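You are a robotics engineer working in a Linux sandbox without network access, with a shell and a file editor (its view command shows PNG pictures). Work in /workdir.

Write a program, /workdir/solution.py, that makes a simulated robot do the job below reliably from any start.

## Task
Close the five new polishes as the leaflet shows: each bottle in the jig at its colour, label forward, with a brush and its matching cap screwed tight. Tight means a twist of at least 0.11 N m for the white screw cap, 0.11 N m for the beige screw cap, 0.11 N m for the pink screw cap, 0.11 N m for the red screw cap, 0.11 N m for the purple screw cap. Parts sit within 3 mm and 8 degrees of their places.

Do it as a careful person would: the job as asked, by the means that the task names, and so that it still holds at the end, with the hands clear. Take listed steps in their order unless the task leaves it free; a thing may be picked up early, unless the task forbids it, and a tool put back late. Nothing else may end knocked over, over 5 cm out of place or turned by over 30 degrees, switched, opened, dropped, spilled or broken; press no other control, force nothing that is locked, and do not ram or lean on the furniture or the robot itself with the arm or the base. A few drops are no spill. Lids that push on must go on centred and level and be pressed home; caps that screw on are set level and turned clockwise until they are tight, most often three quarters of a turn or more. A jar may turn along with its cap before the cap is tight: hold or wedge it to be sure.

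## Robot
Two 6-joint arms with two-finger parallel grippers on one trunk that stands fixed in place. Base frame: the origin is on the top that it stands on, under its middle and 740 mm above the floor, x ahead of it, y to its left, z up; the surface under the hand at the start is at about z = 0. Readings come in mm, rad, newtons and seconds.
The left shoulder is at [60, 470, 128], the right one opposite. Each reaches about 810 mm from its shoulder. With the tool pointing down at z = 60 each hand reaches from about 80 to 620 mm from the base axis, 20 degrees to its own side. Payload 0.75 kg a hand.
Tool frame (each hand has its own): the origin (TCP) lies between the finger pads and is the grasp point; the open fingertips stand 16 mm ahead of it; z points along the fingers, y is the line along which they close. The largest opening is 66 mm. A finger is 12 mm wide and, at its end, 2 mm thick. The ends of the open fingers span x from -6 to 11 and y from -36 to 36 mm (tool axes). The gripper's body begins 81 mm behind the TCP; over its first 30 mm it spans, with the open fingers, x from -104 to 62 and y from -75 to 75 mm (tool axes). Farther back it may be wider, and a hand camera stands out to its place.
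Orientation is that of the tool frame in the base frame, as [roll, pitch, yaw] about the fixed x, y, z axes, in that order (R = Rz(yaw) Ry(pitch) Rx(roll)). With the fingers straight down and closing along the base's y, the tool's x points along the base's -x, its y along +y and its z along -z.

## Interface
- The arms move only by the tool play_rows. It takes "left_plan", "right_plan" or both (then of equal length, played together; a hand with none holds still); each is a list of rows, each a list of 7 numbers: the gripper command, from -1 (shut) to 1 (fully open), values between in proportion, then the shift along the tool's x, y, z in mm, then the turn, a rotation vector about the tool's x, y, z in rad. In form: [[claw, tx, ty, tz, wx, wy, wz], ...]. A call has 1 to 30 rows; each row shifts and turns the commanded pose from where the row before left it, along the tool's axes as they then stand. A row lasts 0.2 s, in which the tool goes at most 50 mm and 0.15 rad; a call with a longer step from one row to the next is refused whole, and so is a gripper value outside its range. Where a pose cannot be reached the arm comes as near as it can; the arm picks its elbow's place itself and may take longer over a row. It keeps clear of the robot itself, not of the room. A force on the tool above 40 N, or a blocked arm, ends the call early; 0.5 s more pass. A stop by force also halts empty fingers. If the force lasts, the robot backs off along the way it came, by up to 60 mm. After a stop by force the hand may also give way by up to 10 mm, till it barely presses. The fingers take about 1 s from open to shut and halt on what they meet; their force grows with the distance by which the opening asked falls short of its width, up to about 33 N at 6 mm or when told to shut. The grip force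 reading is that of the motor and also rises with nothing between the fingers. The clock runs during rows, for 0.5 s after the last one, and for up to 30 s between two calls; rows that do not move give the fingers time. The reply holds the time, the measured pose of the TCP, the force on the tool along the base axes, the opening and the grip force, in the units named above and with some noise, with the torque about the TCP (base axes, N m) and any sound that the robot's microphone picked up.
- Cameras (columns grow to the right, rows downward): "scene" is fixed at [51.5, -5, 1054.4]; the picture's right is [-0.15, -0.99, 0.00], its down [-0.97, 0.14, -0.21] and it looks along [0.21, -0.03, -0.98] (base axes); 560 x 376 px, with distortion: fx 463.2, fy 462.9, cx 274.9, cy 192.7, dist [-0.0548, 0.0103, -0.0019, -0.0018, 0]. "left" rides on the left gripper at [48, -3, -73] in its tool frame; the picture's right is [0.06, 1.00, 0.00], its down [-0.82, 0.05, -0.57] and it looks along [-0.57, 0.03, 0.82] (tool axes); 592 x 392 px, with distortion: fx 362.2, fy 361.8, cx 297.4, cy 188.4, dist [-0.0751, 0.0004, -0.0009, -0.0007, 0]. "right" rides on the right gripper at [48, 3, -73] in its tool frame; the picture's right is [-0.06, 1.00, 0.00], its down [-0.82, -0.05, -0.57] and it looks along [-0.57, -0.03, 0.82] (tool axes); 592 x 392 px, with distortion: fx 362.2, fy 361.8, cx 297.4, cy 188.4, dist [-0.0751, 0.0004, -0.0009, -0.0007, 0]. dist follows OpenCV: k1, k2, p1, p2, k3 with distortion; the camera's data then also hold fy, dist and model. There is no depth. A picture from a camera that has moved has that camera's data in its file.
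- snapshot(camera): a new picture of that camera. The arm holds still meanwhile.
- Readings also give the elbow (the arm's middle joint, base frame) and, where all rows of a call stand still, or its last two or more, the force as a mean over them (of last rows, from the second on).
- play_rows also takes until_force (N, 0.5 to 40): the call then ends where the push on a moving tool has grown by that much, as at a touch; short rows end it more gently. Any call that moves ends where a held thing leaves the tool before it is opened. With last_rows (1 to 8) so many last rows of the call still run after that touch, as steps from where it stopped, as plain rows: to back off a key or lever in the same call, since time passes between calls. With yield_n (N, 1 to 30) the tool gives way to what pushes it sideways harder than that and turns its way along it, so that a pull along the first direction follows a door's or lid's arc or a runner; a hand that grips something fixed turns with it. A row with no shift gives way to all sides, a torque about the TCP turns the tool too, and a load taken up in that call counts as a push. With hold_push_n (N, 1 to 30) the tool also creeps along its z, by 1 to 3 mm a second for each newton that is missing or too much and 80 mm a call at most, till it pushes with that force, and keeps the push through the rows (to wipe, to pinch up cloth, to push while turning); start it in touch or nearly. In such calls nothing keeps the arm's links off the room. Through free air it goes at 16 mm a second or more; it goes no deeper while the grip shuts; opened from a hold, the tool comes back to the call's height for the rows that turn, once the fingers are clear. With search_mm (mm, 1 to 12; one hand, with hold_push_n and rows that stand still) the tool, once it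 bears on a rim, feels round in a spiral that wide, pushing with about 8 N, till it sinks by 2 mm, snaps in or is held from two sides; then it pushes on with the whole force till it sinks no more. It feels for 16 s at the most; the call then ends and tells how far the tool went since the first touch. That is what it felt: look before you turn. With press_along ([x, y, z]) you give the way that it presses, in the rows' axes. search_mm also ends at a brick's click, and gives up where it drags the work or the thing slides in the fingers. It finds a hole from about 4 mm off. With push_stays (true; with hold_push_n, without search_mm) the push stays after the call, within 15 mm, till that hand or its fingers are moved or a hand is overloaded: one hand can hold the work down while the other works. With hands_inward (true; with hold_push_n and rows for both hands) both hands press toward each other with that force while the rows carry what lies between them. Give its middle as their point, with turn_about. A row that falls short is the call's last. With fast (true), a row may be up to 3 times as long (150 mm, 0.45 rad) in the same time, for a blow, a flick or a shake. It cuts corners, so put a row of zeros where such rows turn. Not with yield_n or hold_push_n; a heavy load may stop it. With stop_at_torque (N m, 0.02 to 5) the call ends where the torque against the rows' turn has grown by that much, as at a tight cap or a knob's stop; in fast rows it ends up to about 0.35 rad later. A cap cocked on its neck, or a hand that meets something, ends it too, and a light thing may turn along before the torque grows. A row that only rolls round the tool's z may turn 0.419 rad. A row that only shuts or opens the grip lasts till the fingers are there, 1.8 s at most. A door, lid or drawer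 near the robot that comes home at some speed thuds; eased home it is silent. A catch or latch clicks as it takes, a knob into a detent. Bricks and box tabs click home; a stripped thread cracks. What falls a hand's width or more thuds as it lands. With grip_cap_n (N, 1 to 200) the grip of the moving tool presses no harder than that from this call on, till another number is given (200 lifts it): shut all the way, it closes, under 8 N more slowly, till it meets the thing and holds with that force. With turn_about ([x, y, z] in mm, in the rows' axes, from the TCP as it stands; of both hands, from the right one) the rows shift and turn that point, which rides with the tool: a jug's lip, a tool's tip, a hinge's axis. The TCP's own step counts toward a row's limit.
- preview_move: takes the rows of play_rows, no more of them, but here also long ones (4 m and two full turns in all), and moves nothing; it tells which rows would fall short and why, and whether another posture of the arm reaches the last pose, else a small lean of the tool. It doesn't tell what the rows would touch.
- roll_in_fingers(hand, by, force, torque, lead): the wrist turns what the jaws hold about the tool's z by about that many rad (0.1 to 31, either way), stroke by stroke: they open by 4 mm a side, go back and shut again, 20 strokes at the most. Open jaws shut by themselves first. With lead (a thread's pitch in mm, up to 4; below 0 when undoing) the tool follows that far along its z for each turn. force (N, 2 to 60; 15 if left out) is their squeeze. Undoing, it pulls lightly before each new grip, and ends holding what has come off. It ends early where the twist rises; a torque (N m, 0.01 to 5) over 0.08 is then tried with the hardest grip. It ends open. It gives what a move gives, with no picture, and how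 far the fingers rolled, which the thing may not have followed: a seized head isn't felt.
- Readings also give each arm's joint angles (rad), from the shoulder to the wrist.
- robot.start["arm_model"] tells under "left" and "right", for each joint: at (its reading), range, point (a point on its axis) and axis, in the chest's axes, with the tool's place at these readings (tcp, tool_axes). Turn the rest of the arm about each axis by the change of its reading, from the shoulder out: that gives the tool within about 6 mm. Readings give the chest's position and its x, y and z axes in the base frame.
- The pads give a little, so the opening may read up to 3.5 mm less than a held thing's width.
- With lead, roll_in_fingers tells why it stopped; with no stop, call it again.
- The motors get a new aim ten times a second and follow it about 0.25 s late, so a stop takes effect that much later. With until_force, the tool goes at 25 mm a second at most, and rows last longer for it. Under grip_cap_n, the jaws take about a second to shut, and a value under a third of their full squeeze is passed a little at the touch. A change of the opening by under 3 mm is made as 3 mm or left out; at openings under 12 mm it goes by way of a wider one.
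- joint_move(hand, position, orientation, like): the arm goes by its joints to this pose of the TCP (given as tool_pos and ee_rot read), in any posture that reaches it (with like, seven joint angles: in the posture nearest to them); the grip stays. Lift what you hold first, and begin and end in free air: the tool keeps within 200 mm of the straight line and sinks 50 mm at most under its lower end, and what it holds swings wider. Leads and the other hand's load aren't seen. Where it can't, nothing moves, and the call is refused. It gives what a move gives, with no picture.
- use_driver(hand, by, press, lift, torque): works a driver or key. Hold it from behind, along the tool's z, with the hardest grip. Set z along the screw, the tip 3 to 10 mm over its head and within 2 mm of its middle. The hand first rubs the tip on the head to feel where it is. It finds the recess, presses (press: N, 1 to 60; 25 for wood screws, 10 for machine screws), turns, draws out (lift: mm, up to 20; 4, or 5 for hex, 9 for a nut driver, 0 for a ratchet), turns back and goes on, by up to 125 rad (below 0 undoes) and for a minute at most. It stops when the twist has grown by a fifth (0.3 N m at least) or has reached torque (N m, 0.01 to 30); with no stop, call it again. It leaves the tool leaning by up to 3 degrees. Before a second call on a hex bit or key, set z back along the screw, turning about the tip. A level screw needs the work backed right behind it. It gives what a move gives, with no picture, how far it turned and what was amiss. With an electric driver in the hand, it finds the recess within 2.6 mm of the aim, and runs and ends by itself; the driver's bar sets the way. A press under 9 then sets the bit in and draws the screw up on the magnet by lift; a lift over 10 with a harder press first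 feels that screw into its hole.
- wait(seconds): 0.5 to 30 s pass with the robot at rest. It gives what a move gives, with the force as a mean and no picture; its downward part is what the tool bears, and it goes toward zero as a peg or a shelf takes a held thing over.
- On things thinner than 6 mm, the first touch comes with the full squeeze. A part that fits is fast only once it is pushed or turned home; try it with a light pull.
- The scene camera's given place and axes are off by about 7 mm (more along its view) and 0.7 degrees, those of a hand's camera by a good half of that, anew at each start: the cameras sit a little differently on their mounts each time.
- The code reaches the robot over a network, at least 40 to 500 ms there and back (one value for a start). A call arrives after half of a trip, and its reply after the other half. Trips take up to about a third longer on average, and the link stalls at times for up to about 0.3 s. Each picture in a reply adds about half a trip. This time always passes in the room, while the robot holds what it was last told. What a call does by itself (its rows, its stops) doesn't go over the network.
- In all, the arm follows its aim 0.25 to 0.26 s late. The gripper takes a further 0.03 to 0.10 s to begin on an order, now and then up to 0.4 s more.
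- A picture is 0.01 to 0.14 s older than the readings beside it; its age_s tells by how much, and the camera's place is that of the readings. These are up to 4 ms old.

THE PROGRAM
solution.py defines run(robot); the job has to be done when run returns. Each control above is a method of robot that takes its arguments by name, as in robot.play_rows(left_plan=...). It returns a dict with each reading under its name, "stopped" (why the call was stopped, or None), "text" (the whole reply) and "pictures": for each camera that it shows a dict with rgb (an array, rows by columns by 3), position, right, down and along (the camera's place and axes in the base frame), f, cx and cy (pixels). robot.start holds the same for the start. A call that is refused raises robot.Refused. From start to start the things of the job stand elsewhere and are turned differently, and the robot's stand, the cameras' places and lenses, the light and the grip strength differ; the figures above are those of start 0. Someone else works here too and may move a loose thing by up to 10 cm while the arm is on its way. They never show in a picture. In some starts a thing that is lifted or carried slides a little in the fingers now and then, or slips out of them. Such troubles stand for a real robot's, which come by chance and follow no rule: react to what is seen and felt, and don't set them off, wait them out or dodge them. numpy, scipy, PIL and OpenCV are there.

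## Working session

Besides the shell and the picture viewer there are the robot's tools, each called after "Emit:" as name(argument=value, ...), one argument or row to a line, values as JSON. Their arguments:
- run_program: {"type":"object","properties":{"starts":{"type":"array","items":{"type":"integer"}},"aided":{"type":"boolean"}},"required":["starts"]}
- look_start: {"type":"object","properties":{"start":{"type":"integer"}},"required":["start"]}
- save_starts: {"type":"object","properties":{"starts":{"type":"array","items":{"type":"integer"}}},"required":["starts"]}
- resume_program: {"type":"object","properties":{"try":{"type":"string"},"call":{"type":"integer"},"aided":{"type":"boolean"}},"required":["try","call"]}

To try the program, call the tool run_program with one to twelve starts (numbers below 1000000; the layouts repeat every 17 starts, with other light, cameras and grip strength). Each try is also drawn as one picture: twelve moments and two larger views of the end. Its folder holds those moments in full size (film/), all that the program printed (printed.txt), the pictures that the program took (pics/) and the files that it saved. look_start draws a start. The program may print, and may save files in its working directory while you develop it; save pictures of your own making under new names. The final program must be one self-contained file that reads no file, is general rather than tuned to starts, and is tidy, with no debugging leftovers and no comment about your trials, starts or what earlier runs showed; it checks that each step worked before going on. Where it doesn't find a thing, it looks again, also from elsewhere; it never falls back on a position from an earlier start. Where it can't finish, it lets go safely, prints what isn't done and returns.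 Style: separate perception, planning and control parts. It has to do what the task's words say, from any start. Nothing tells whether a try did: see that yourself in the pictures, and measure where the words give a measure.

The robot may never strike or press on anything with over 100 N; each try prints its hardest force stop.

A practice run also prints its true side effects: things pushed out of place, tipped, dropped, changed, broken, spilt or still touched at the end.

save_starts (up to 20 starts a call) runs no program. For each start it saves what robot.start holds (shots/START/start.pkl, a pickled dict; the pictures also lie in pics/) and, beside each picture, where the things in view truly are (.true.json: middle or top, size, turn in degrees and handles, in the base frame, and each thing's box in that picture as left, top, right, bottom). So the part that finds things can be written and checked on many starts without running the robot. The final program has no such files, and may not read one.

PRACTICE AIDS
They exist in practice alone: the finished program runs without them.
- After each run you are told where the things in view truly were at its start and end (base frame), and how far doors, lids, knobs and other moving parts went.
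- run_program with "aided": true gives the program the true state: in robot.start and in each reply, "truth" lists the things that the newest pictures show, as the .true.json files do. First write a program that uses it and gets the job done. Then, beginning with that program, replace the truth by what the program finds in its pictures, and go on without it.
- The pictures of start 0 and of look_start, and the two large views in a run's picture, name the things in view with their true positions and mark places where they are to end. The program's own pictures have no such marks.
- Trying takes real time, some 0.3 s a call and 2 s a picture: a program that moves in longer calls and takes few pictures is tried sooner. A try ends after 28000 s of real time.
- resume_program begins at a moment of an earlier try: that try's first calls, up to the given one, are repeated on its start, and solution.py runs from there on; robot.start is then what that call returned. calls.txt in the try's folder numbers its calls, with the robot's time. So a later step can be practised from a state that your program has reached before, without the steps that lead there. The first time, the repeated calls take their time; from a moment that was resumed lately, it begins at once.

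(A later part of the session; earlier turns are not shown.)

View /workdir/dev/m0.png

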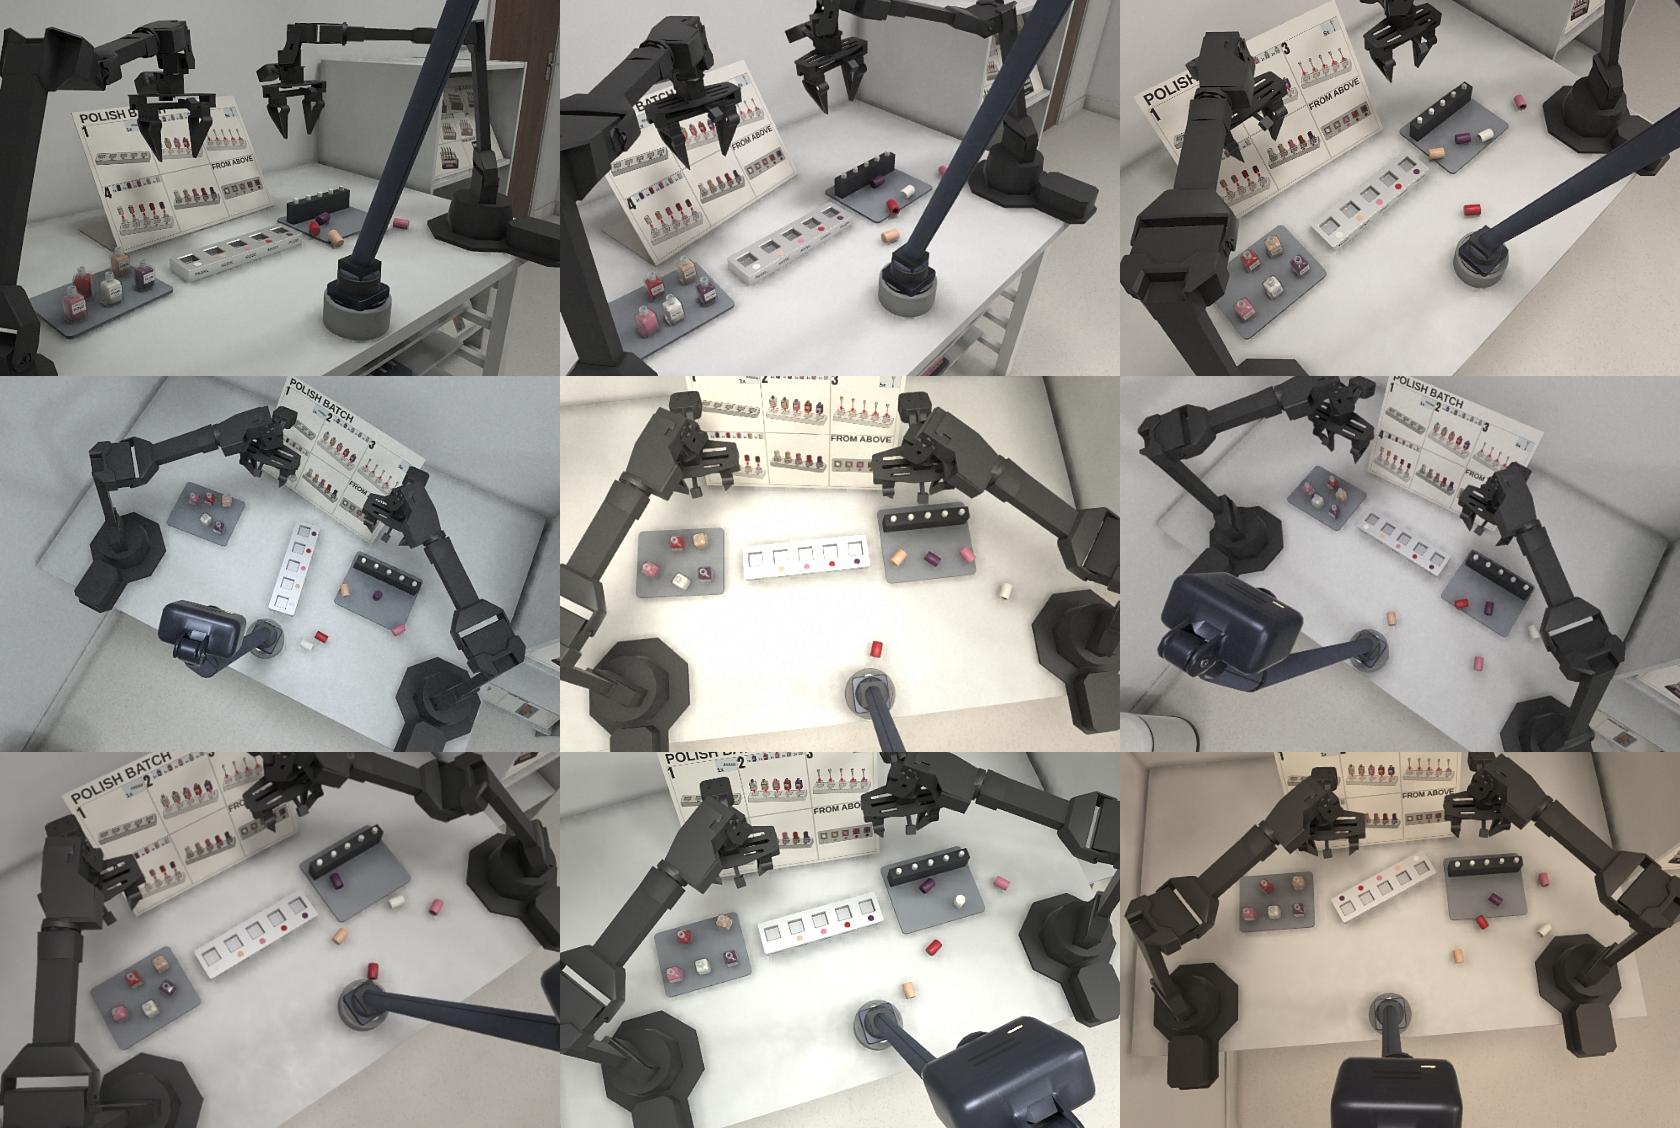

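View /workdir/dev/m1.png

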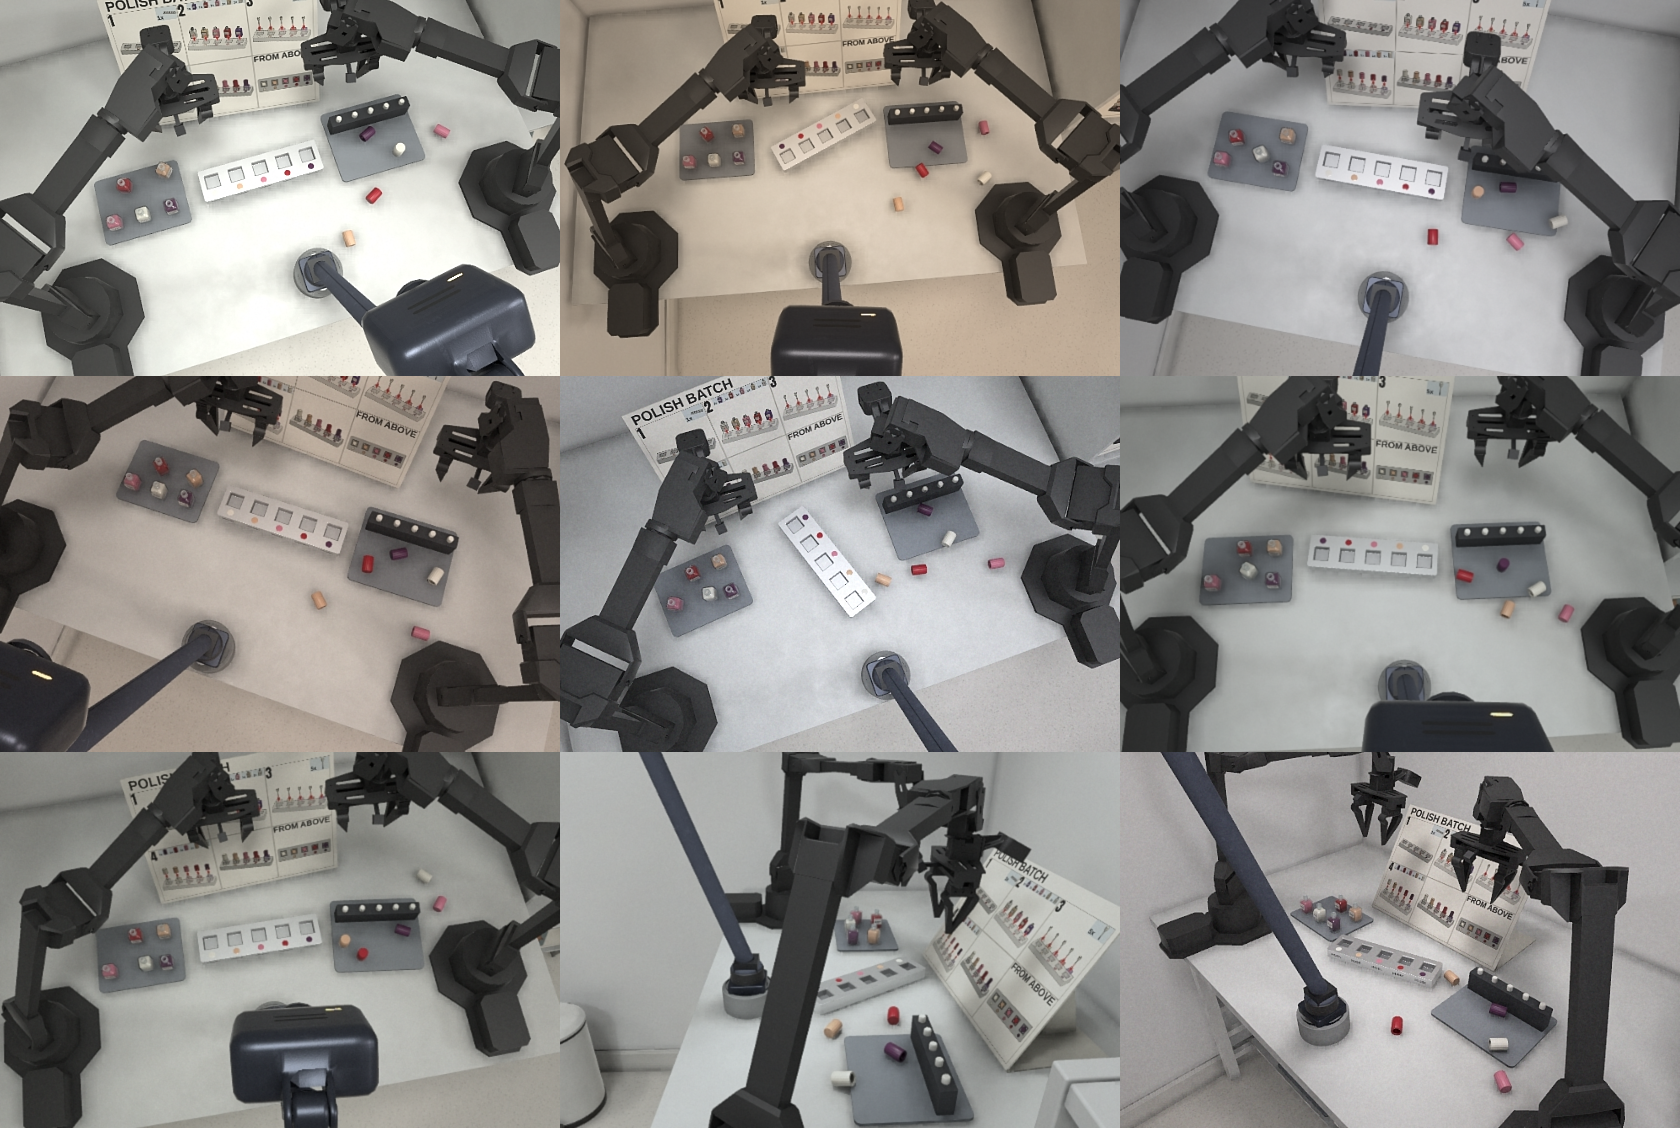

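Emit:
look_start(
  start=1,
)

```text
t: 0.0
left_tool_pos: [340.2, 89.6, 216.5]
left_ee_rot: [3.13, -0.012, 3.138]
left_force: [-0.6, 0.0, 0.0]
left_moment: [0.0, -0.03, -0.01]
left_opening: 65.9
left_grasp_force: 0.1
left_joint angles: [0.935, 0.429, 0.0, 1.007, 0.003, 1.723, 0.93]
left_elbow: [166.0, 326.1, 376.0]
right_tool_pos: [364.6, -201.4, 217.4]
right_ee_rot: [-3.131, -0.012, -3.135]
right_force: [0.2, 1.5, -0.1]
right_moment: [0.04, -0.04, 0.01]
right_opening: 65.9
right_grasp_force: 0.1
right_joint angles: [0.723, 0.169, 0.0, 1.389, 0.0, 1.599, 0.716]
right_elbow: [141.8, -398.2, 414.1]
chest position: [0.1, -0.2, 128.0]
chest axes: [[1.0, 0.0004, 0.0], [-0.0004, 1.0, 0.0], [0.0, 0.0, 1.0]]
pictures: runs/002_start1/pics/000_scene.png, runs/002_start1/pics/000_right.png, runs/002_start1/pics/000_left.png
```

```bash
cd /workdir; python3 -c "
import cv2,numpy as np
im=cv2.imread('shots/1/pics/000_scene.png')[90:340,20:420]
cv2.imwrite('dev/a.png',cv2.resize(im,None,fx=4,fy=4,interpolation=cv2.INTER_CUBIC))
import pickle
for s in range(17):
    S=pickle.load(open(f'shots/{s}/start.pkl','rb'))
    p=S['pictures']
    print(s,p['scene']['position'],p['scene']['f'],p['left']['f'],p['left']['rgb'].shape,S['left_tool_pos'],S['right_tool_pos'],S['chest position'],S['arm_model']['left']['point'][1])
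"
```

```text
0 [  51.5   -5.  1054.4] 463.2 362.2 (392, 592, 3) [338.3, 97.7, 249.7] [359.4, -211.7, 217.6] [-0.1, -0.3, 128.1] [60.0, 470.0, 0.0]
1 [-405.8  502.3  409.4] 485.3 362.2 (392, 592, 3) [340.2, 89.6, 216.5] [364.6, -201.4, 217.4] [0.1, -0.2, 128.0] [60.0, 470.0, 0.0]
2 [-363.5  527.3  631.2] 485.3 362.2 (392, 592, 3) [301.9, 183.5, 242.9] [272.8, -93.2, 261.5] [0.0, -0.1, 128.0] [60.0, 470.0, 0.0]
3 [-172.   398.7  872.8] 485.3 362.2 (392, 592, 3) [367.8, 196.0, 216.9] [330.9, -120.2, 216.7] [-0.1, -0.2, 128.1] [60.0, 470.0, 0.0]
4 [-195.1 -132.8 1283.5] 485.3 362.2 (392, 592, 3) [320.1, 148.0, 258.6] [309.2, -169.3, 253.2] [-0.0, 0.1, 128.0] [60.0, 470.0, 0.0]
5 [  16.7   86.2 1026.2] 485.3 362.2 (392, 592, 3) [398.8, 264.2, 217.3] [338.7, -100.3, 248.7] [-0.1, -0.2, 128.1] [60.0, 470.0, 0.0]
6 [-110.9 -158.9 1007.1] 402.5 362.2 (392, 592, 3) [313.3, 276.8, 265.2] [340.3, -92.1, 216.7] [-0.2, 0.2, 127.9] [60.0, 470.0, 0.0]
7 [-65.9 250.2 981.7] 480.5 362.2 (392, 592, 3) [334.6, 322.3, 255.7] [350.8, -35.8, 215.6] [-0.0, -0.2, 127.9] [60.0, 470.0, 0.0]
8 [ -86.   117.8 1040.8] 485.3 362.2 (392, 592, 3) [301.2, 184.5, 252.7] [325.7, -135.1, 216.9] [-0.1, 0.2, 127.9] [60.0, 470.0, 0.0]
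9 [ -73.3  -10.1 1057.4] 431.7 362.2 (392, 592, 3) [339.6, 94.9, 217.1] [359.6, -211.8, 218.9] [0.1, 0.1, 127.8] [60.0, 470.0, 0.0]
10 [  13.7  -11.5 1011.1] 485.3 362.2 (392, 592, 3) [365.3, 202.1, 217.5] [274.8, -87.5, 272.6] [-0.1, -0.1, 128.0] [60.0, 470.0, 0.0]
11 [ -46.1 -156.4  967.3] 485.3 362.2 (392, 592, 3) [349.6, 45.7, 215.3] [397.0, -344.2, 217.9] [-0.2, -0.1, 128.0] [60.0, 470.0, 0.0]
12 [  41.1  101.3 1016.7] 460.9 362.2 (392, 592, 3) [362.9, 206.0, 218.4] [338.3, -100.1, 247.3] [0.0, 0.1, 128.0] [60.0, 470.0, 0.0]
13 [-112.    37.9  987.4] 485.3 362.2 (392, 592, 3) [332.4, 117.5, 260.4] [372.9, -186.4, 218.6] [0.1, 0.2, 128.0] [60.0, 470.0, 0.0]
14 [-151.1   27.2 1028.7] 485.3 362.2 (392, 592, 3) [350.0, 46.3, 215.7] [285.0, -208.8, 300.2] [-0.0, -0.1, 128.1] [60.0, 470.0, 0.0]
15 [ 118.4 -776.5  492.4] 466.6 362.2 (392, 592, 3) [317.6, 153.5, 217.8] [341.6, -88.7, 217.4] [0.0, 0.0, 128.1] [60.0, 470.0, 0.0]
16 [-323.6 -514.3  605.8] 426.7 362.2 (392, 592, 3) [305.8, 176.4, 265.9] [340.5, -91.1, 217.1] [-0.1, -0.1, 127.8] [60.0, 470.0, 0.0]
```

View /workdir/dev/a.png

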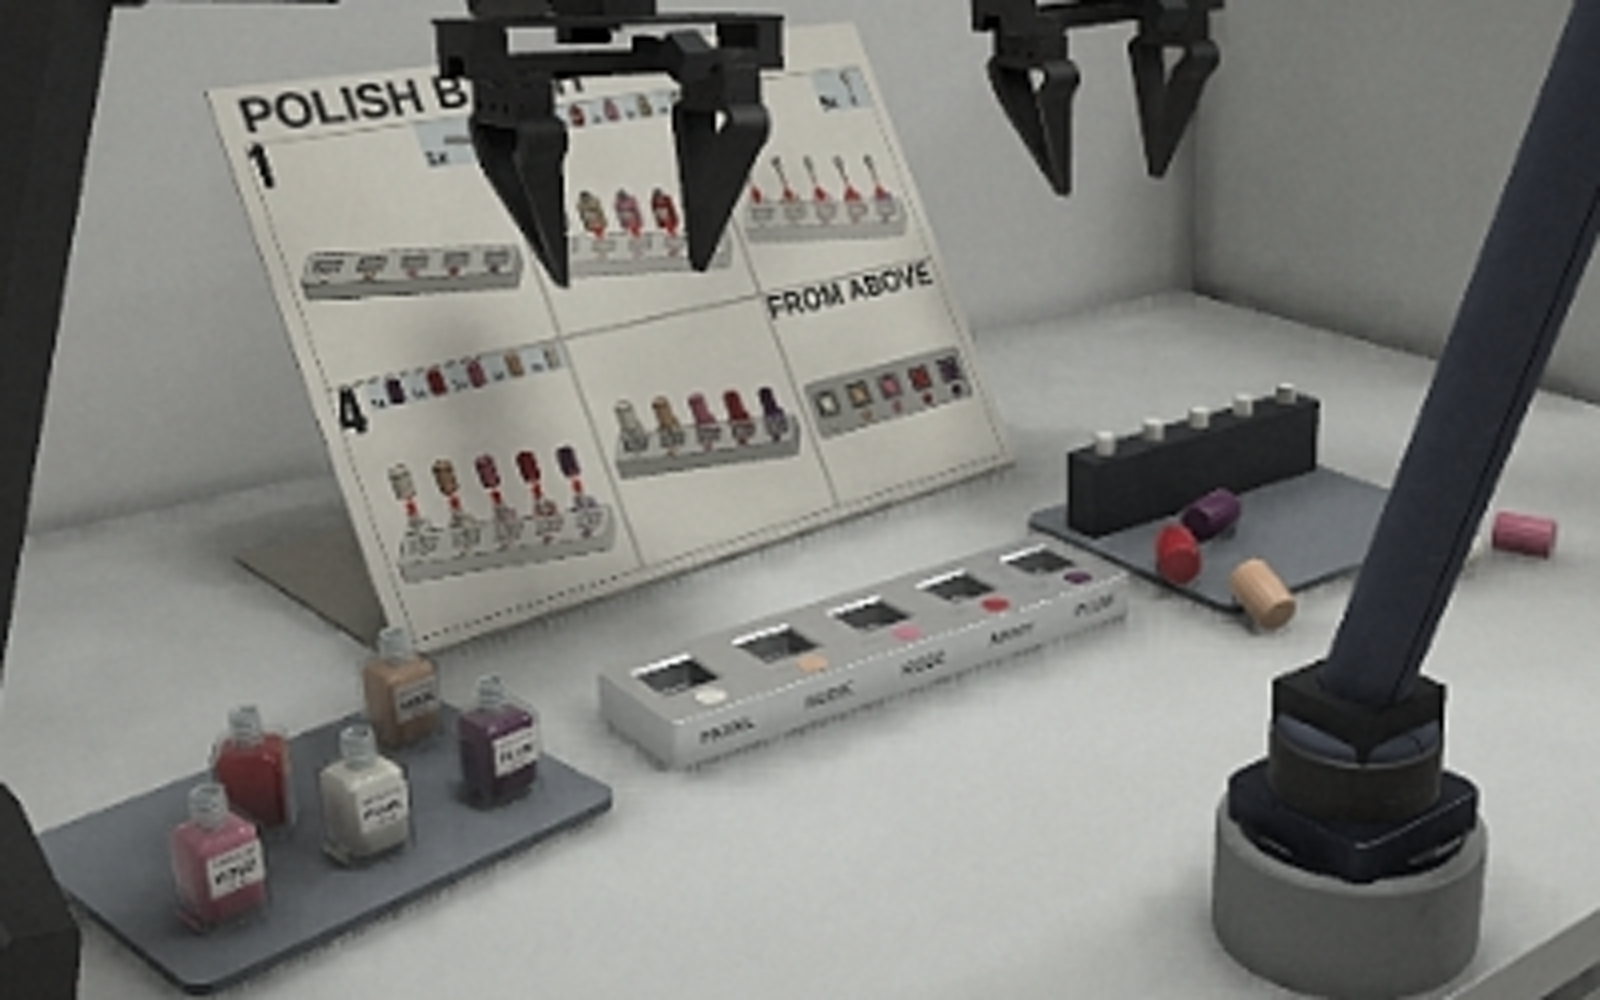

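View /workdir/runs/002_start1/pics/000_scene.png

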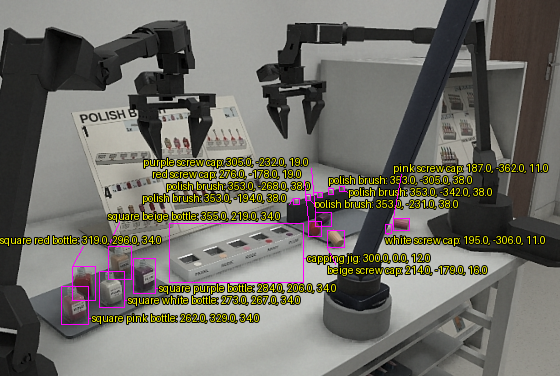

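```bash
cd /workdir; ls -R runs; python3 -c "
import cv2,numpy as np
ims=[cv2.imread(f'shots/{s}/pics/000_{c}.png') for s,c in [(2,'left'),(4,'left'),(6,'left'),(2,'right'),(10,'right'),(14,'right')]]
cv2.imwrite(f'dev/a.png',np.vstack([np.hstack(ims[r*3:r*3+3]) for r in range(2)]))
"
```

```text
runs:
002_start1

runs/002_start1:
pics

runs/002_start1/pics:
000_left.json
000_left.png
000_right.json
000_right.png
000_scene.json
000_scene.png
```

View /workdir/dev/a.png

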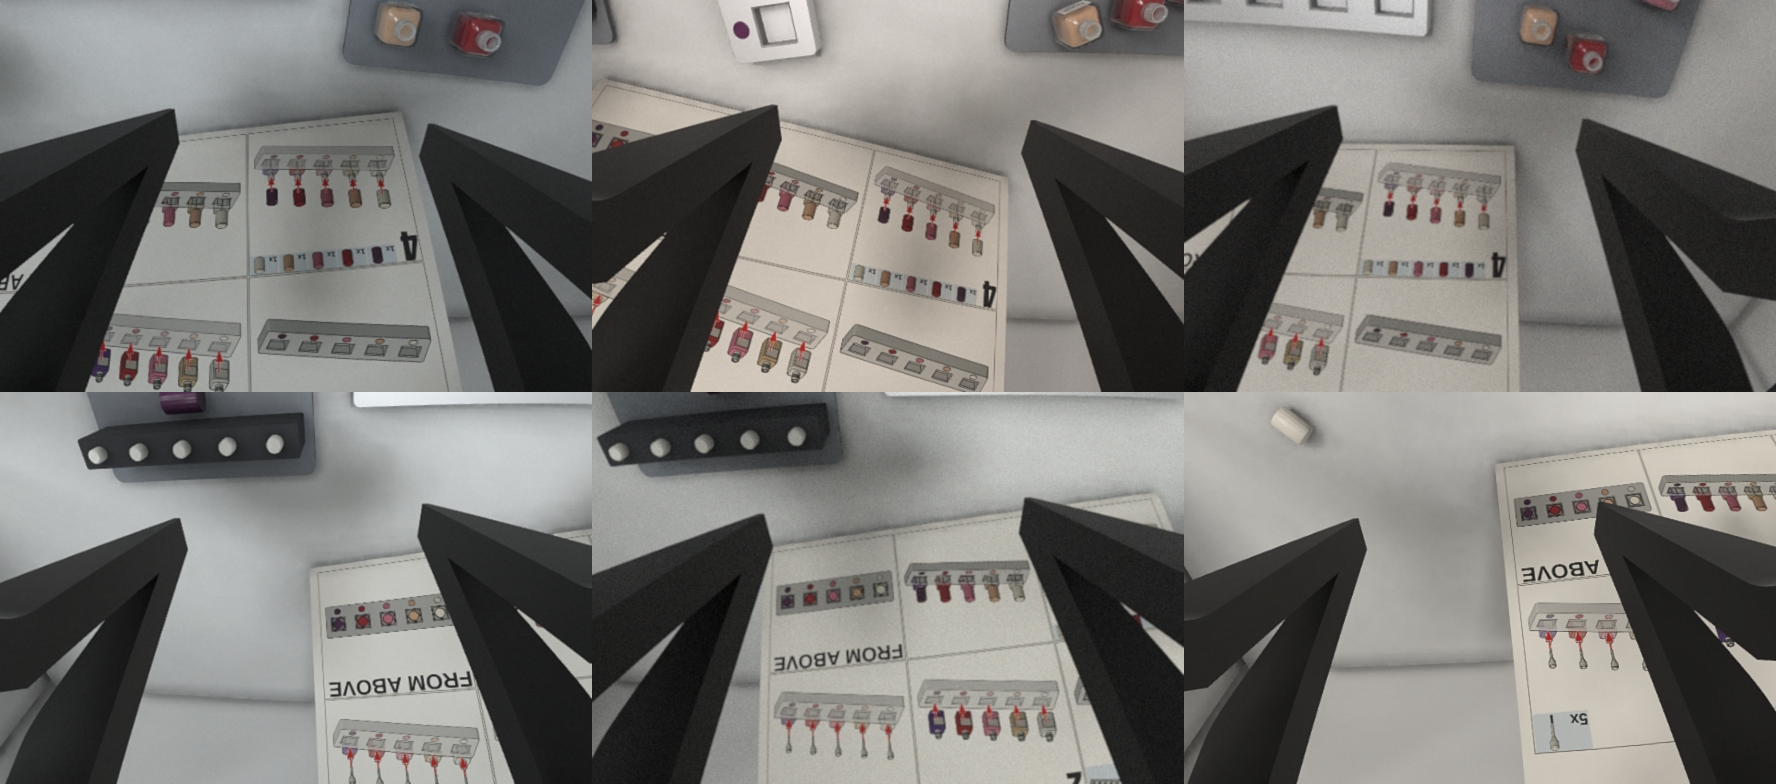

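```bash
cd /workdir; cat > dev/base0.py <<'EOF'
import numpy as np, pickle, time, os
from scipy.spatial.transform import Rotation as Rot
LOG=[]
def pose_of(r,h):
    T=np.eye(4); T[:3,:3]=Rot.from_euler('xyz',r[h+'_ee_rot']).as_matrix(); T[:3,3]=r[h+'_tool_pos']; return T
def tool(p,yaw=0,tilt=0):
    # yaw: heading the camera looks to, tilt: fingers lean to that heading
    T=np.eye(4); T[:3,:3]=Rot.from_euler('z',yaw,degrees=True).as_matrix()@Rot.from_euler('y',-tilt,degrees=True).as_matrix()@np.diag([-1.,1,-1]); T[:3,3]=p; return T
class Bot:
    def __init__(s,robot):
        s.r=robot; s.last=robot.start
        s.cmd={h:pose_of(robot.start,h) for h in('left','right')}; s.grip={'left':1.,'right':1.}
        LOG.append(('start',{},robot.start,None))
    def call(s,name,**k):
        t=time.time(); r=getattr(s.r,name)(**k)
        LOG.append((name,k,r,{h:s.cmd[h].copy() for h in s.cmd}))
        if 'left_tool_pos' in r: s.last=r
        return r
    def move(s,h,T,step=30,ang=.12,hold=0,**k):
        A=s.cmd[h]; d=T[:3,3]-A[:3,3]; w=Rot.from_matrix(A[:3,:3].T@T[:3,:3]).as_rotvec()
        n=int(max(1,np.ceil(np.linalg.norm(d)/step),np.ceil(np.linalg.norm(w)/ang)))
        rows=[]
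        for i in range(n):
            R=A[:3,:3]@Rot.from_rotvec(w*i/n).as_matrix()
            rows.append([s.grip[h],*map(float,R.T@d/n),*map(float,w/n)])
        rows+=[[s.grip[h],0,0,0,0,0,0]]*hold
        s.cmd[h]=T.copy()
        for i in range(0,len(rows),30): r=s.call('play_rows',**{h+'_plan':rows[i:i+30]},**k)
        M=pose_of(r,h)
        print(h,'t',r['t'],'err',np.round(M[:3,3]-T[:3,3],1),np.round(Rot.from_matrix(M[:3,:3]@T[:3,:3].T).as_rotvec(degrees=True),2),'F',r[h+'_force'],'M',r[h+'_moment'],'op',r[h+'_opening'],r['stopped'],list(r.get('pictures',{})))
        return r
    def snap(s,c): return s.call('snapshot',camera=c)
def save():
    pickle.dump(LOG,open('log.pkl','wb'))
EOF
cat dev/base0.py > solution.py; cat >> solution.py <<'EOF'
def run(robot):
    b=Bot(robot)
    try:
        print({k:v for k,v in robot.start.items() if k not in('pictures','text','arm_model')})
        for i in range(3): r=b.move('left',b.cmd['left'])
        print(r['text'])
        r=b.snap('left'); print(r.keys()); print(r['text'])
        r=b.call('preview_move',left_plan=[[1,0,-400,0,0,0,0]]); print(r)
        b.move('right',tool([300,-330,250],30))
        for p,y,t in [([290,60,150],0,0),([290,60,150],-45,-15),([290,60,90],-45,-15),([290,60,90],-90,0),([290,100,60],0,0),([270,100,70],0,30),
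                      ([290,260,170],0,-15),([274,268,100],0,0),([274,206,100],-90,0),([274,206,100],90,0),([240,206,70],0,30)]:
            b.move('left',tool(p,y,t)); b.move('left',b.cmd['left']); b.snap('left')
        b.move('left',tool([240,260,200],0,0))
        for p,y,t in [([283,-280,120],0,0),([283,-280,70],90,0),([300,-268,100],0,20),([353,-268,100],0,0),([167,-364,80],0,0),([167,-364,80],100,0),([175,-200,100],100,0),([290,-60,150],45,-15)]:
            b.move('right',tool(p,y,t)); b.move('right',b.cmd['right']); b.snap('right')
        b.snap('scene')
    finally: save()
EOF
```

```text
(no output)
```

Emit:
run_program(
  starts=[0],
  aided=true,
)

```text
start 0: the program ran to its end; ended at 85 s after 65 calls; force stops 0; side effects: none; picture: runs/003_start0/film.png
truly, at the start (base frame, mm): capping jig middle [300.0, 0.0, 12.0], turned -90.0 degrees; square white bottle middle [274.0, 268.0, 34.0], turned -90.0 degrees; polish brush middle [353.0, -194.0, 38.0], turned -90.0 degrees; square beige bottle middle [346.0, 206.0, 34.0], turned -90.0 degrees; polish brush middle [353.0, -231.0, 38.0], turned -90.0 degrees; square pink bottle middle [299.0, 327.0, 34.0], turned -11.0 degrees; polish brush middle [353.0, -268.0, 38.0], turned -90.0 degrees; square red bottle middle [322.0, 264.0, 34.0], turned -15.0 degrees; polish brush middle [353.0, -305.0, 38.0], turned -90.0 degrees; square purple bottle middle [274.0, 206.0, 34.0], turned -90.0 degrees; polish brush middle [353.0, -342.0, 38.0], turned -90.0 degrees; white screw cap middle [167.0, -364.0, 11.0], turned 11.0 degrees; beige screw cap middle [185.0, -128.0, 11.0], turned 110.0 degrees; pink screw cap middle [354.0, -421.0, 11.0], turned 170.0 degrees; red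 screw cap middle [166.0, -220.0, 11.0], turned 17.0 degrees; purple screw cap middle [283.0, -280.0, 19.0], turned 10.0 degrees
truly, at the end (base frame, mm): capping jig middle [300.0, 0.0, 12.0], turned -90.0 degrees; square white bottle middle [274.0, 268.0, 34.0], turned -90.0 degrees; polish brush middle [353.0, -194.0, 38.0], turned -90.0 degrees; square beige bottle middle [346.0, 206.0, 34.0], turned -90.0 degrees; square pink bottle middle [299.0, 327.0, 34.0], turned -11.0 degrees; square red bottle middle [322.0, 264.0, 34.0], turned -15.0 degrees; polish brush middle [353.0, -305.0, 38.0], turned -90.0 degrees; square purple bottle middle [274.0, 206.0, 34.0], turned -90.0 degrees; polish brush middle [353.0, -342.0, 38.0], turned -90.0 degrees; white screw cap middle [167.0, -364.0, 11.0], turned 11.0 degrees; beige screw cap middle [185.0, -128.0, 11.0], turned 110.0 degrees; pink screw cap middle [354.0, -421.0, 11.0], turned 170.0 degrees; red screw cap middle [166.0, -220.0, 11.0], turned 17.0 degrees; purple screw cap middle [283.0, -280.0, 19.0], turned 10.0 degrees; bottle board middle [310.0, 268.0, 4.0], turned -90.0 degrees; cap board middle [310.0, -268.0, 27.0], turned -90.0 degrees
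.09  0.18] F [-3.6, 4.3, -2.3] M [-0.15, -0.11, 0.06] op 66.0 None []
left t 37.1 err [-0.8  2.1  1.1] [-0.11 -0.09  0.18] F [-3.6, 5.0, -2.2] M [-0.16, -0.08, 0.02] op 66.0 None []
left t 43.7 err [-0.9  0.8  1.3] [-0.23  0.02 -0.3 ] F [-1.5, 2.0, 0.3] M [0.07, 0.01, -0.03] op 66.0 None []
left t 44.7 err [-0.8  0.7  1.3] [-0.23  0.02 -0.3 ] F [-1.2, 1.2, 1.0] M [0.15, 0.05, -0.02] op 66.0 None []
left t 48.7 err [ 1.6 -0.6 -0.1] [ 0.18 -0.08  0.88] F [2.4, -5.4, -0.5] M [0.12, 0.01, 0.13] op 66.0 None []
left t 49.7 err [ 1.6 -0.4 -0.1] [ 0.28 -0.19  0.65] F [2.0, -5.3, -0.1] M [0.13, 0.04, 0.14] op 66.0 None []
left t 51.8 err [-1.1  1.5 -5.1] [ 0.21 -0.11 -0.09] F [0.1, -0.2, -3.0] M [-0.06, -0.12, 0.0] op 66.0 None []
right t 53.6 err [ 1.6 -0.3  5.9] [ 0.72 -0.4   0.09] F [0.3, -0.2, 2.0] M [-0.15, 0.06, 0.03] op 66.0 None []
right t 54.6 err [ 1.1 -0.5  4.7] [ 0.72 -0.4   0.09] F [0.6, 0.5, 2.8] M [-0.17, 0.07, 0.02] op 66.0 None []
right t 58.6 err [1.5 2.  3.2] [ 0.51 -0.49 -0.3 ] F [0.9, -1.0, 0.5] M [0.04, -0.07, 0.03] op 66.0 None []
right t 59.6 err [1.4 2.  2.9] [ 0.4  -0.49 -0.3 ] F [-0.4, -0.4, 1.0] M [0.04, -0.09, 0.01] op 66.0 None []
right t 63.5 err [-0.7 -1.2 -3. ] [0.19 0.18 0.09] F [-0.4, -0.8, -1.1] M [0.18, -0.02, 0.04] op 66.0 None []
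right t 64.5 err [-0.5 -1.2 -2.8] [0.09 0.12 0.05] F [-0.8, -1.5, -1.4] M [0.13, 0.01, 0.01] op 66.0 None []
right t 66.3 err [-2.3 -1.5 -1. ] [ 0.32 -0.52  0.09] F [-5.0, -2.7, -0.4] M [0.01, -0.14, -0.01] op 66.0 None []
right t 67.3 err [-1.6 -0.3 -0.6] [ 0.44 -0.29  0.04] F [-4.2, -2.9, -1.5] M [0.03, -0.19, 0.0] op 66.0 None []
right t 70.3 err [3.7 3.6 0.4] [ 0.61 -0.4  -0.09] F [3.9, 3.2, 0.1] M [0.14, -0.1, -0.01] op 66.0 None []
right t 71.2 err [3.3 2.7 0.7] [ 0.49 -0.4  -0.09] F [2.7, 2.1, -0.4] M [0.16, -0.05, -0.03] op 66.0 None []
right t 75.7 err [2.5 1.7 0.4] [ 0.38 -0.55 -1.42] F [0.5, 1.7, 0.9] M [-0.06, -0.01, 0.01] op 66.0 None []
right t 76.6 err [2.6 1.5 0.3] [ 0.48 -0.42 -1.36] F [0.7, 1.3, 1.7] M [-0.07, 0.02, 0.01] op 66.0 None []
right t 79.0 err [ 4.9 -3.4 -0.9] [ 0.2  -0.18 -1.42] F [-2.3, -4.4, -1.8] M [0.16, -0.07, -0.02] op 66.0 None []
right t 80.0 err [ 5.3 -2.6 -0.9] [ 0.2  -0.18 -1.42] F [-1.7, -4.2, -1.3] M [0.17, -0.02, -0.01] op 66.0 None []
right t 83.0 err [ 8.4 -3.1 -0.9] [-0.23 -0.21 -0.99] F [-5.7, -8.1, -1.6] M [0.05, -0.11, 0.01] op 66.0 None []
right t 84.0 err [ 8.5 -2.7 -0.4] [-0.23 -0.21 -0.99] F [-5.1, -9.2, -2.5] M [0.11, -0.14, 0.0] op 66.0 None []
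```

```bash
cd /workdir; ls runs/003_start0 runs/003_start0/pics | head -80; cut -c1-260 runs/003_start0/printed.txt | head -90; head -8 runs/003_start0/calls.txt
```

```text
runs/003_start0:
calls.txt
film
film.png
log.pkl
pics
printed.txt
solution.py

runs/003_start0/pics:
000_left.json
000_left.png
000_right.json
000_right.png
000_scene.json
000_scene.png
004_left.json
004_left.png
010_left.json
010_left.png
014_left.json
014_left.png
017_left.json
017_left.png
021_left.json
021_left.png
025_left.json
025_left.png
028_left.json
028_left.png
032_left.json
032_left.png
035_left.json
035_left.png
039_left.json
039_left.png
043_left.json
043_left.png
047_left.json
047_left.png
051_right.json
051_right.png
055_right.json
055_right.png
059_right.json
059_right.png
062_right.json
062_right.png
066_right.json
066_right.png
070_right.json
070_right.png
073_right.json
073_right.png
077_right.json
077_right.png
078_scene.json
078_scene.png
{'stopped': None, 't': 0.0, 'left_tool_pos': [338.3, 97.7, 249.7], 'left_ee_rot': [3.128, -0.011, 3.136], 'left_force': [0.4, -0.2, -0.7], 'left_moment': [0.0, -0.02, 0.03], 'left_opening': 66.0, 'left_grasp_force': 0.2, 'left_joint angles': [0.929, 0.422, 0.0
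left t 0.9 err [ 0.1 -0.2 -0.1] [0. 0. 0.] F [2.8, -3.9, 3.6] M [0.19, 0.09, 0.02] op 66.0 None []
left t 1.9 err [ 0.1 -0.2 -0.1] [0. 0. 0.] F [3.6, -4.5, 3.6] M [0.12, 0.06, 0.01] op 66.0 None []
left t 2.8 err [ 0.1 -0.1 -0.2] [0. 0. 0.] F [2.6, -3.8, 3.5] M [0.16, 0.09, 0.06] op 66.0 None []
t: 2.8
left_tool_pos: [338.4, 97.6, 249.5]
left_ee_rot: [3.128, -0.011, 3.136]
left_force: [2.6, -3.8, 3.5]
left_mean force: [2.39, -3.96, 3.03]
left_moment: [0.16, 0.09, 0.06]
left_opening: 66.0
left_grasp_force: 0.0
left_joint angles: [0.929, 0.422, 0.0, 0.906, 0.0, 1.831, 0.923]
left_elbow: [166.1, 328.2, 376.7]
right_tool_pos: [359.2, -211.7, 217.7]
right_ee_rot: [-3.133, -0.012, -3.135]
right_force: [-1.3, -0.3, -0.8]
right_mean force: [-0.49, 0.08, -0.48]
right_moment: [-0.01, -0.06, -0.03]
right_opening: 66.0
right_grasp_force: 0.0
right_joint angles: [0.71, 0.131, 0.0, 1.442, 0.002, 1.585, 0.703]
right_elbow: [133.9, -405.8, 418.0]
left joints allow a turn about the tool's z of: [3.84, -2.094]
chest position: [-0.1, -0.3, 128.1]
chest axes: [[1.0, 0.0, 0.0], [0.0, 1.0, 0.0], [0.0, 0.0, 1.0]]
dict_keys(['stopped', 'text', 'taken', 'truth', 'pictures'])
taken
{'stopped': None, 'text': 'left hand would fall short: row 1 (row 1: the arm is stretched; short by 345.0 mm and 0.0 rad; no clear posture reaches the last pose from here)', 'left hand would fall short': 'row 1 (row 1: the arm is stretched; short by 345.0 mm a
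right t 5.3 err [ 1.6  1.7 -0.3] [ 0.12 -0.13 -0.17] F [3.8, 2.2, 1.7] M [0.05, -0.2, -0.03] op 66.0 None []
left t 6.8 err [1.4 0.2 0.4] [ 0.26  0.23 -0.21] F [3.0, -6.0, 3.3] M [0.11, 0.12, 0.0] op 66.0 None []
left t 7.8 err [ 1.3  0.1 -0.2] [ 0.26  0.11 -0.09] F [1.7, -3.5, 1.0] M [0.14, 0.17, 0.0] op 66.0 None []
left t 10.4 err [-0.2  0.4  1.2] [-0.13 -0.42  0.22] F [-5.2, 8.5, -2.6] M [-0.14, -0.08, 0.03] op 66.0 None []
left t 11.4 err [-0.1  0.3  1.2] [-0.09 -0.22 -0.15] F [-5.6, 8.5, -2.6] M [-0.13, -0.16, 0.01] op 66.0 None []
left t 13.0 err [ 0.9 -2.   7.6] [-0.58 -0.3  -0.25] F [0.2, -2.0, 2.4] M [0.14, 0.12, 0.05] op 66.0 None []
left t 14.0 err [ 1.1 -1.9  6.6] [-0.58 -0.3  -0.25] F [2.2, -1.1, 2.0] M [0.15, 0.12, -0.01] op 66.0 None []
left t 16.6 err [ 2.   0.5 -6.5] [0.97 0.32 0.19] F [4.1, -8.3, 0.3] M [0.12, 0.09, -0.03] op 66.0 None []
left t 17.7 err [ 1.9  0.6 -6.6] [0.92 0.21 0.13] F [5.1, -8.5, 0.1] M [0.19, 0.05, 0.02] op 66.0 None []
left t 21.7 err [ 0.2 -1.1 -4. ] [ 0.61  0.28 -0.49] F [4.6, -7.4, -0.6] M [0.23, 0.04, -0.04] op 66.0 None []
left t 22.6 err [ 0.1 -0.8 -4.1] [ 0.61  0.28 -0.49] F [3.8, -8.4, -0.7] M [0.17, 0.04, -0.06] op 66.0 None []
left t 24.8 err [ 1.2 -0.4 -3.5] [0.43 0.09 0.45] F [2.2, -7.1, -1.7] M [0.11, 0.04, 0.11] op 66.0 None []
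left t 25.8 err [ 1.7 -0.3 -3.1] [ 0.53 -0.08  0.4 ] F [2.7, -6.9, -2.3] M [0.05, 0.08, 0.07] op 66.0 None []
left t 28.5 err [-1.5  0.6 -3.6] [ 0.09  0.24 -0.12] F [-1.9, 0.7, -2.5] M [-0.02, -0.21, -0.01] op 66.0 None []
left t 29.4 err [-1.4  0.8 -3.3] [-0.03  0.3  -0.2 ] F [-0.3, 0.0, -2.3] M [-0.04, -0.23, 0.02] op 66.0 None []
left t 31.2 err [ 1.1 -1.   0.8] [-0.38  0.4   0.09] F [4.3, -4.5, -0.1] M [0.02, 0.14, 0.02] op 66.0 None []
left t 32.2 err [ 1.1 -0.5  0.3] [-0.38  0.17 -0.03] F [3.9, -3.6, 0.6] M [0.07, 0.17, 0.0] op 66.0 None []
left t 36.1 err [-1.   2.3  1. ] [-0.11 -0.09  0.18] F [-3.6, 4.3, -2.3] M [-0.15, -0.11, 0.06] op 66.0 None []
left t 37.1 err [-0.8  2.1  1.1] [-0.11 -0.09  0.18] F [-3.6, 5.0, -2.2] M [-0.16, -0.08, 0.02] op 66.0 None []
left t 43.7 err [-0.9  0.8  1.3] [-0.23  0.02 -0.3 ] F [-1.5, 2.0, 0.3] M [0.07, 0.01, -0.03] op 66.0 None []
left t 44.7 err [-0.8  0.7  1.3] [-0.23  0.02 -0.3 ] F [-1.2, 1.2, 1.0] M [0.15, 0.05, -0.02] op 66.0 None []
left t 48.7 err [ 1.6 -0.6 -0.1] [ 0.18 -0.08  0.88] F [2.4, -5.4, -0.5] M [0.12, 0.01, 0.13] op 66.0 None []
left t 49.7 err [ 1.6 -0.4 -0.1] [ 0.28 -0.19  0.65] F [2.0, -5.3, -0.1] M [0.13, 0.04, 0.14] op 66.0 None []
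left t 51.8 err [-1.1  1.5 -5.1] [ 0.21 -0.11 -0.09] F [0.1, -0.2, -3.0] M [-0.06, -0.12, 0.0] op 66.0 None []
right t 53.6 err [ 1.6 -0.3  5.9] [ 0.72 -0.4   0.09] F [0.3, -0.2, 2.0] M [-0.15, 0.06, 0.03] op 66.0 None []
right t 54.6 err [ 1.1 -0.5  4.7] [ 0.72 -0.4   0.09] F [0.6, 0.5, 2.8] M [-0.17, 0.07, 0.02] op 66.0 None []
right t 58.6 err [1.5 2.  3.2] [ 0.51 -0.49 -0.3 ] F [0.9, -1.0, 0.5] M [0.04, -0.07, 0.03] op 66.0 None []
right t 59.6 err [1.4 2.  2.9] [ 0.4  -0.49 -0.3 ] F [-0.4, -0.4, 1.0] M [0.04, -0.09, 0.01] op 66.0 None []
right t 63.5 err [-0.7 -1.2 -3. ] [0.19 0.18 0.09] F [-0.4, -0.8, -1.1] M [0.18, -0.02, 0.04] op 66.0 None []
right t 64.5 err [-0.5 -1.2 -2.8] [0.09 0.12 0.05] F [-0.8, -1.5, -1.4] M [0.13, 0.01, 0.01] op 66.0 None []
right t 66.3 err [-2.3 -1.5 -1. ] [ 0.32 -0.52  0.09] F [-5.0, -2.7, -0.4] M [0.01, -0.14, -0.01] op 66.0 None []
right t 67.3 err [-1.6 -0.3 -0.6] [ 0.44 -0.29  0.04] F [-4.2, -2.9, -1.5] M [0.03, -0.19, 0.0] op 66.0 None []
right t 70.3 err [3.7 3.6 0.4] [ 0.61 -0.4  -0.09] F [3.9, 3.2, 0.1] M [0.14, -0.1, -0.01] op 66.0 None []
right t 71.2 err [3.3 2.7 0.7] [ 0.49 -0.4  -0.09] F [2.7, 2.1, -0.4] M [0.16, -0.05, -0.03] op 66.0 None []
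right t 75.7 err [2.5 1.7 0.4] [ 0.38 -0.55 -1.42] F [0.5, 1.7, 0.9] M [-0.06, -0.01, 0.01] op 66.0 None []
right t 76.6 err [2.6 1.5 0.3] [ 0.48 -0.42 -1.36] F [0.7, 1.3, 1.7] M [-0.07, 0.02, 0.01] op 66.0 None []
right t 79.0 err [ 4.9 -3.4 -0.9] [ 0.2  -0.18 -1.42] F [-2.3, -4.4, -1.8] M [0.16, -0.07, -0.02] op 66.0 None []
right t 80.0 err [ 5.3 -2.6 -0.9] [ 0.2  -0.18 -1.42] F [-1.7, -4.2, -1.3] M [0.17, -0.02, -0.01] op 66.0 None []
right t 83.0 err [ 8.4 -3.1 -0.9] [-0.23 -0.21 -0.99] F [-5.7, -8.1, -1.6] M [0.05, -0.11, 0.01] op 66.0 None []
right t 84.0 err [ 8.5 -2.7 -0.4] [-0.23 -0.21 -0.99] F [-5.1, -9.2, -2.5] M [0.11, -0.14, 0.0] op 66.0 None []
1 0.9 s play_rows
2 1.9 s play_rows
3 2.8 s play_rows
4 3.1 s snapshot
5 3.5 s preview_move
6 5.3 s play_rows
7 6.8 s play_rows
8 7.8 s play_rows
```

```bash
cd /workdir; cat > dev/mont.py <<'EOF'
import cv2,numpy as np,sys,glob
def mont(ims,out='/workdir/dev/a.png',cols=3,labels=None):
    ims=[i.copy() for i in ims]
    h=max(i.shape[0] for i in ims); w=max(i.shape[1] for i in ims)
    ims=[cv2.copyMakeBorder(i,0,h-i.shape[0],0,w-i.shape[1],0) for i in ims]
    if labels:
        for i,l in zip(ims,labels): cv2.putText(i,str(l),(3,h-5),0,.45,(0,255,255),1)
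    while len(ims)%cols: ims.append(np.zeros_like(ims[0]))
    cv2.imwrite(out,np.vstack([np.hstack(ims[r:r+cols]) for r in range(0,len(ims),cols)]))
if __name__=='__main__':
    d=sys.argv[1]; fs=[glob.glob(f'/workdir/runs/{d}*/pics/{int(n):03d}_*.png')[0] for n in sys.argv[2:]]
    mont([cv2.imread(f) for f in fs],labels=[f.split('/')[-1] for f in fs],cols=3 if len(fs)>4 else 2)
EOF
python3 dev/mont.py 003 10 14 17 21 25 28 32 39 47; cp dev/a.png dev/b.png; python3 dev/mont.py 003 51 55 59 62 66 70
```

```text
(no output)
```

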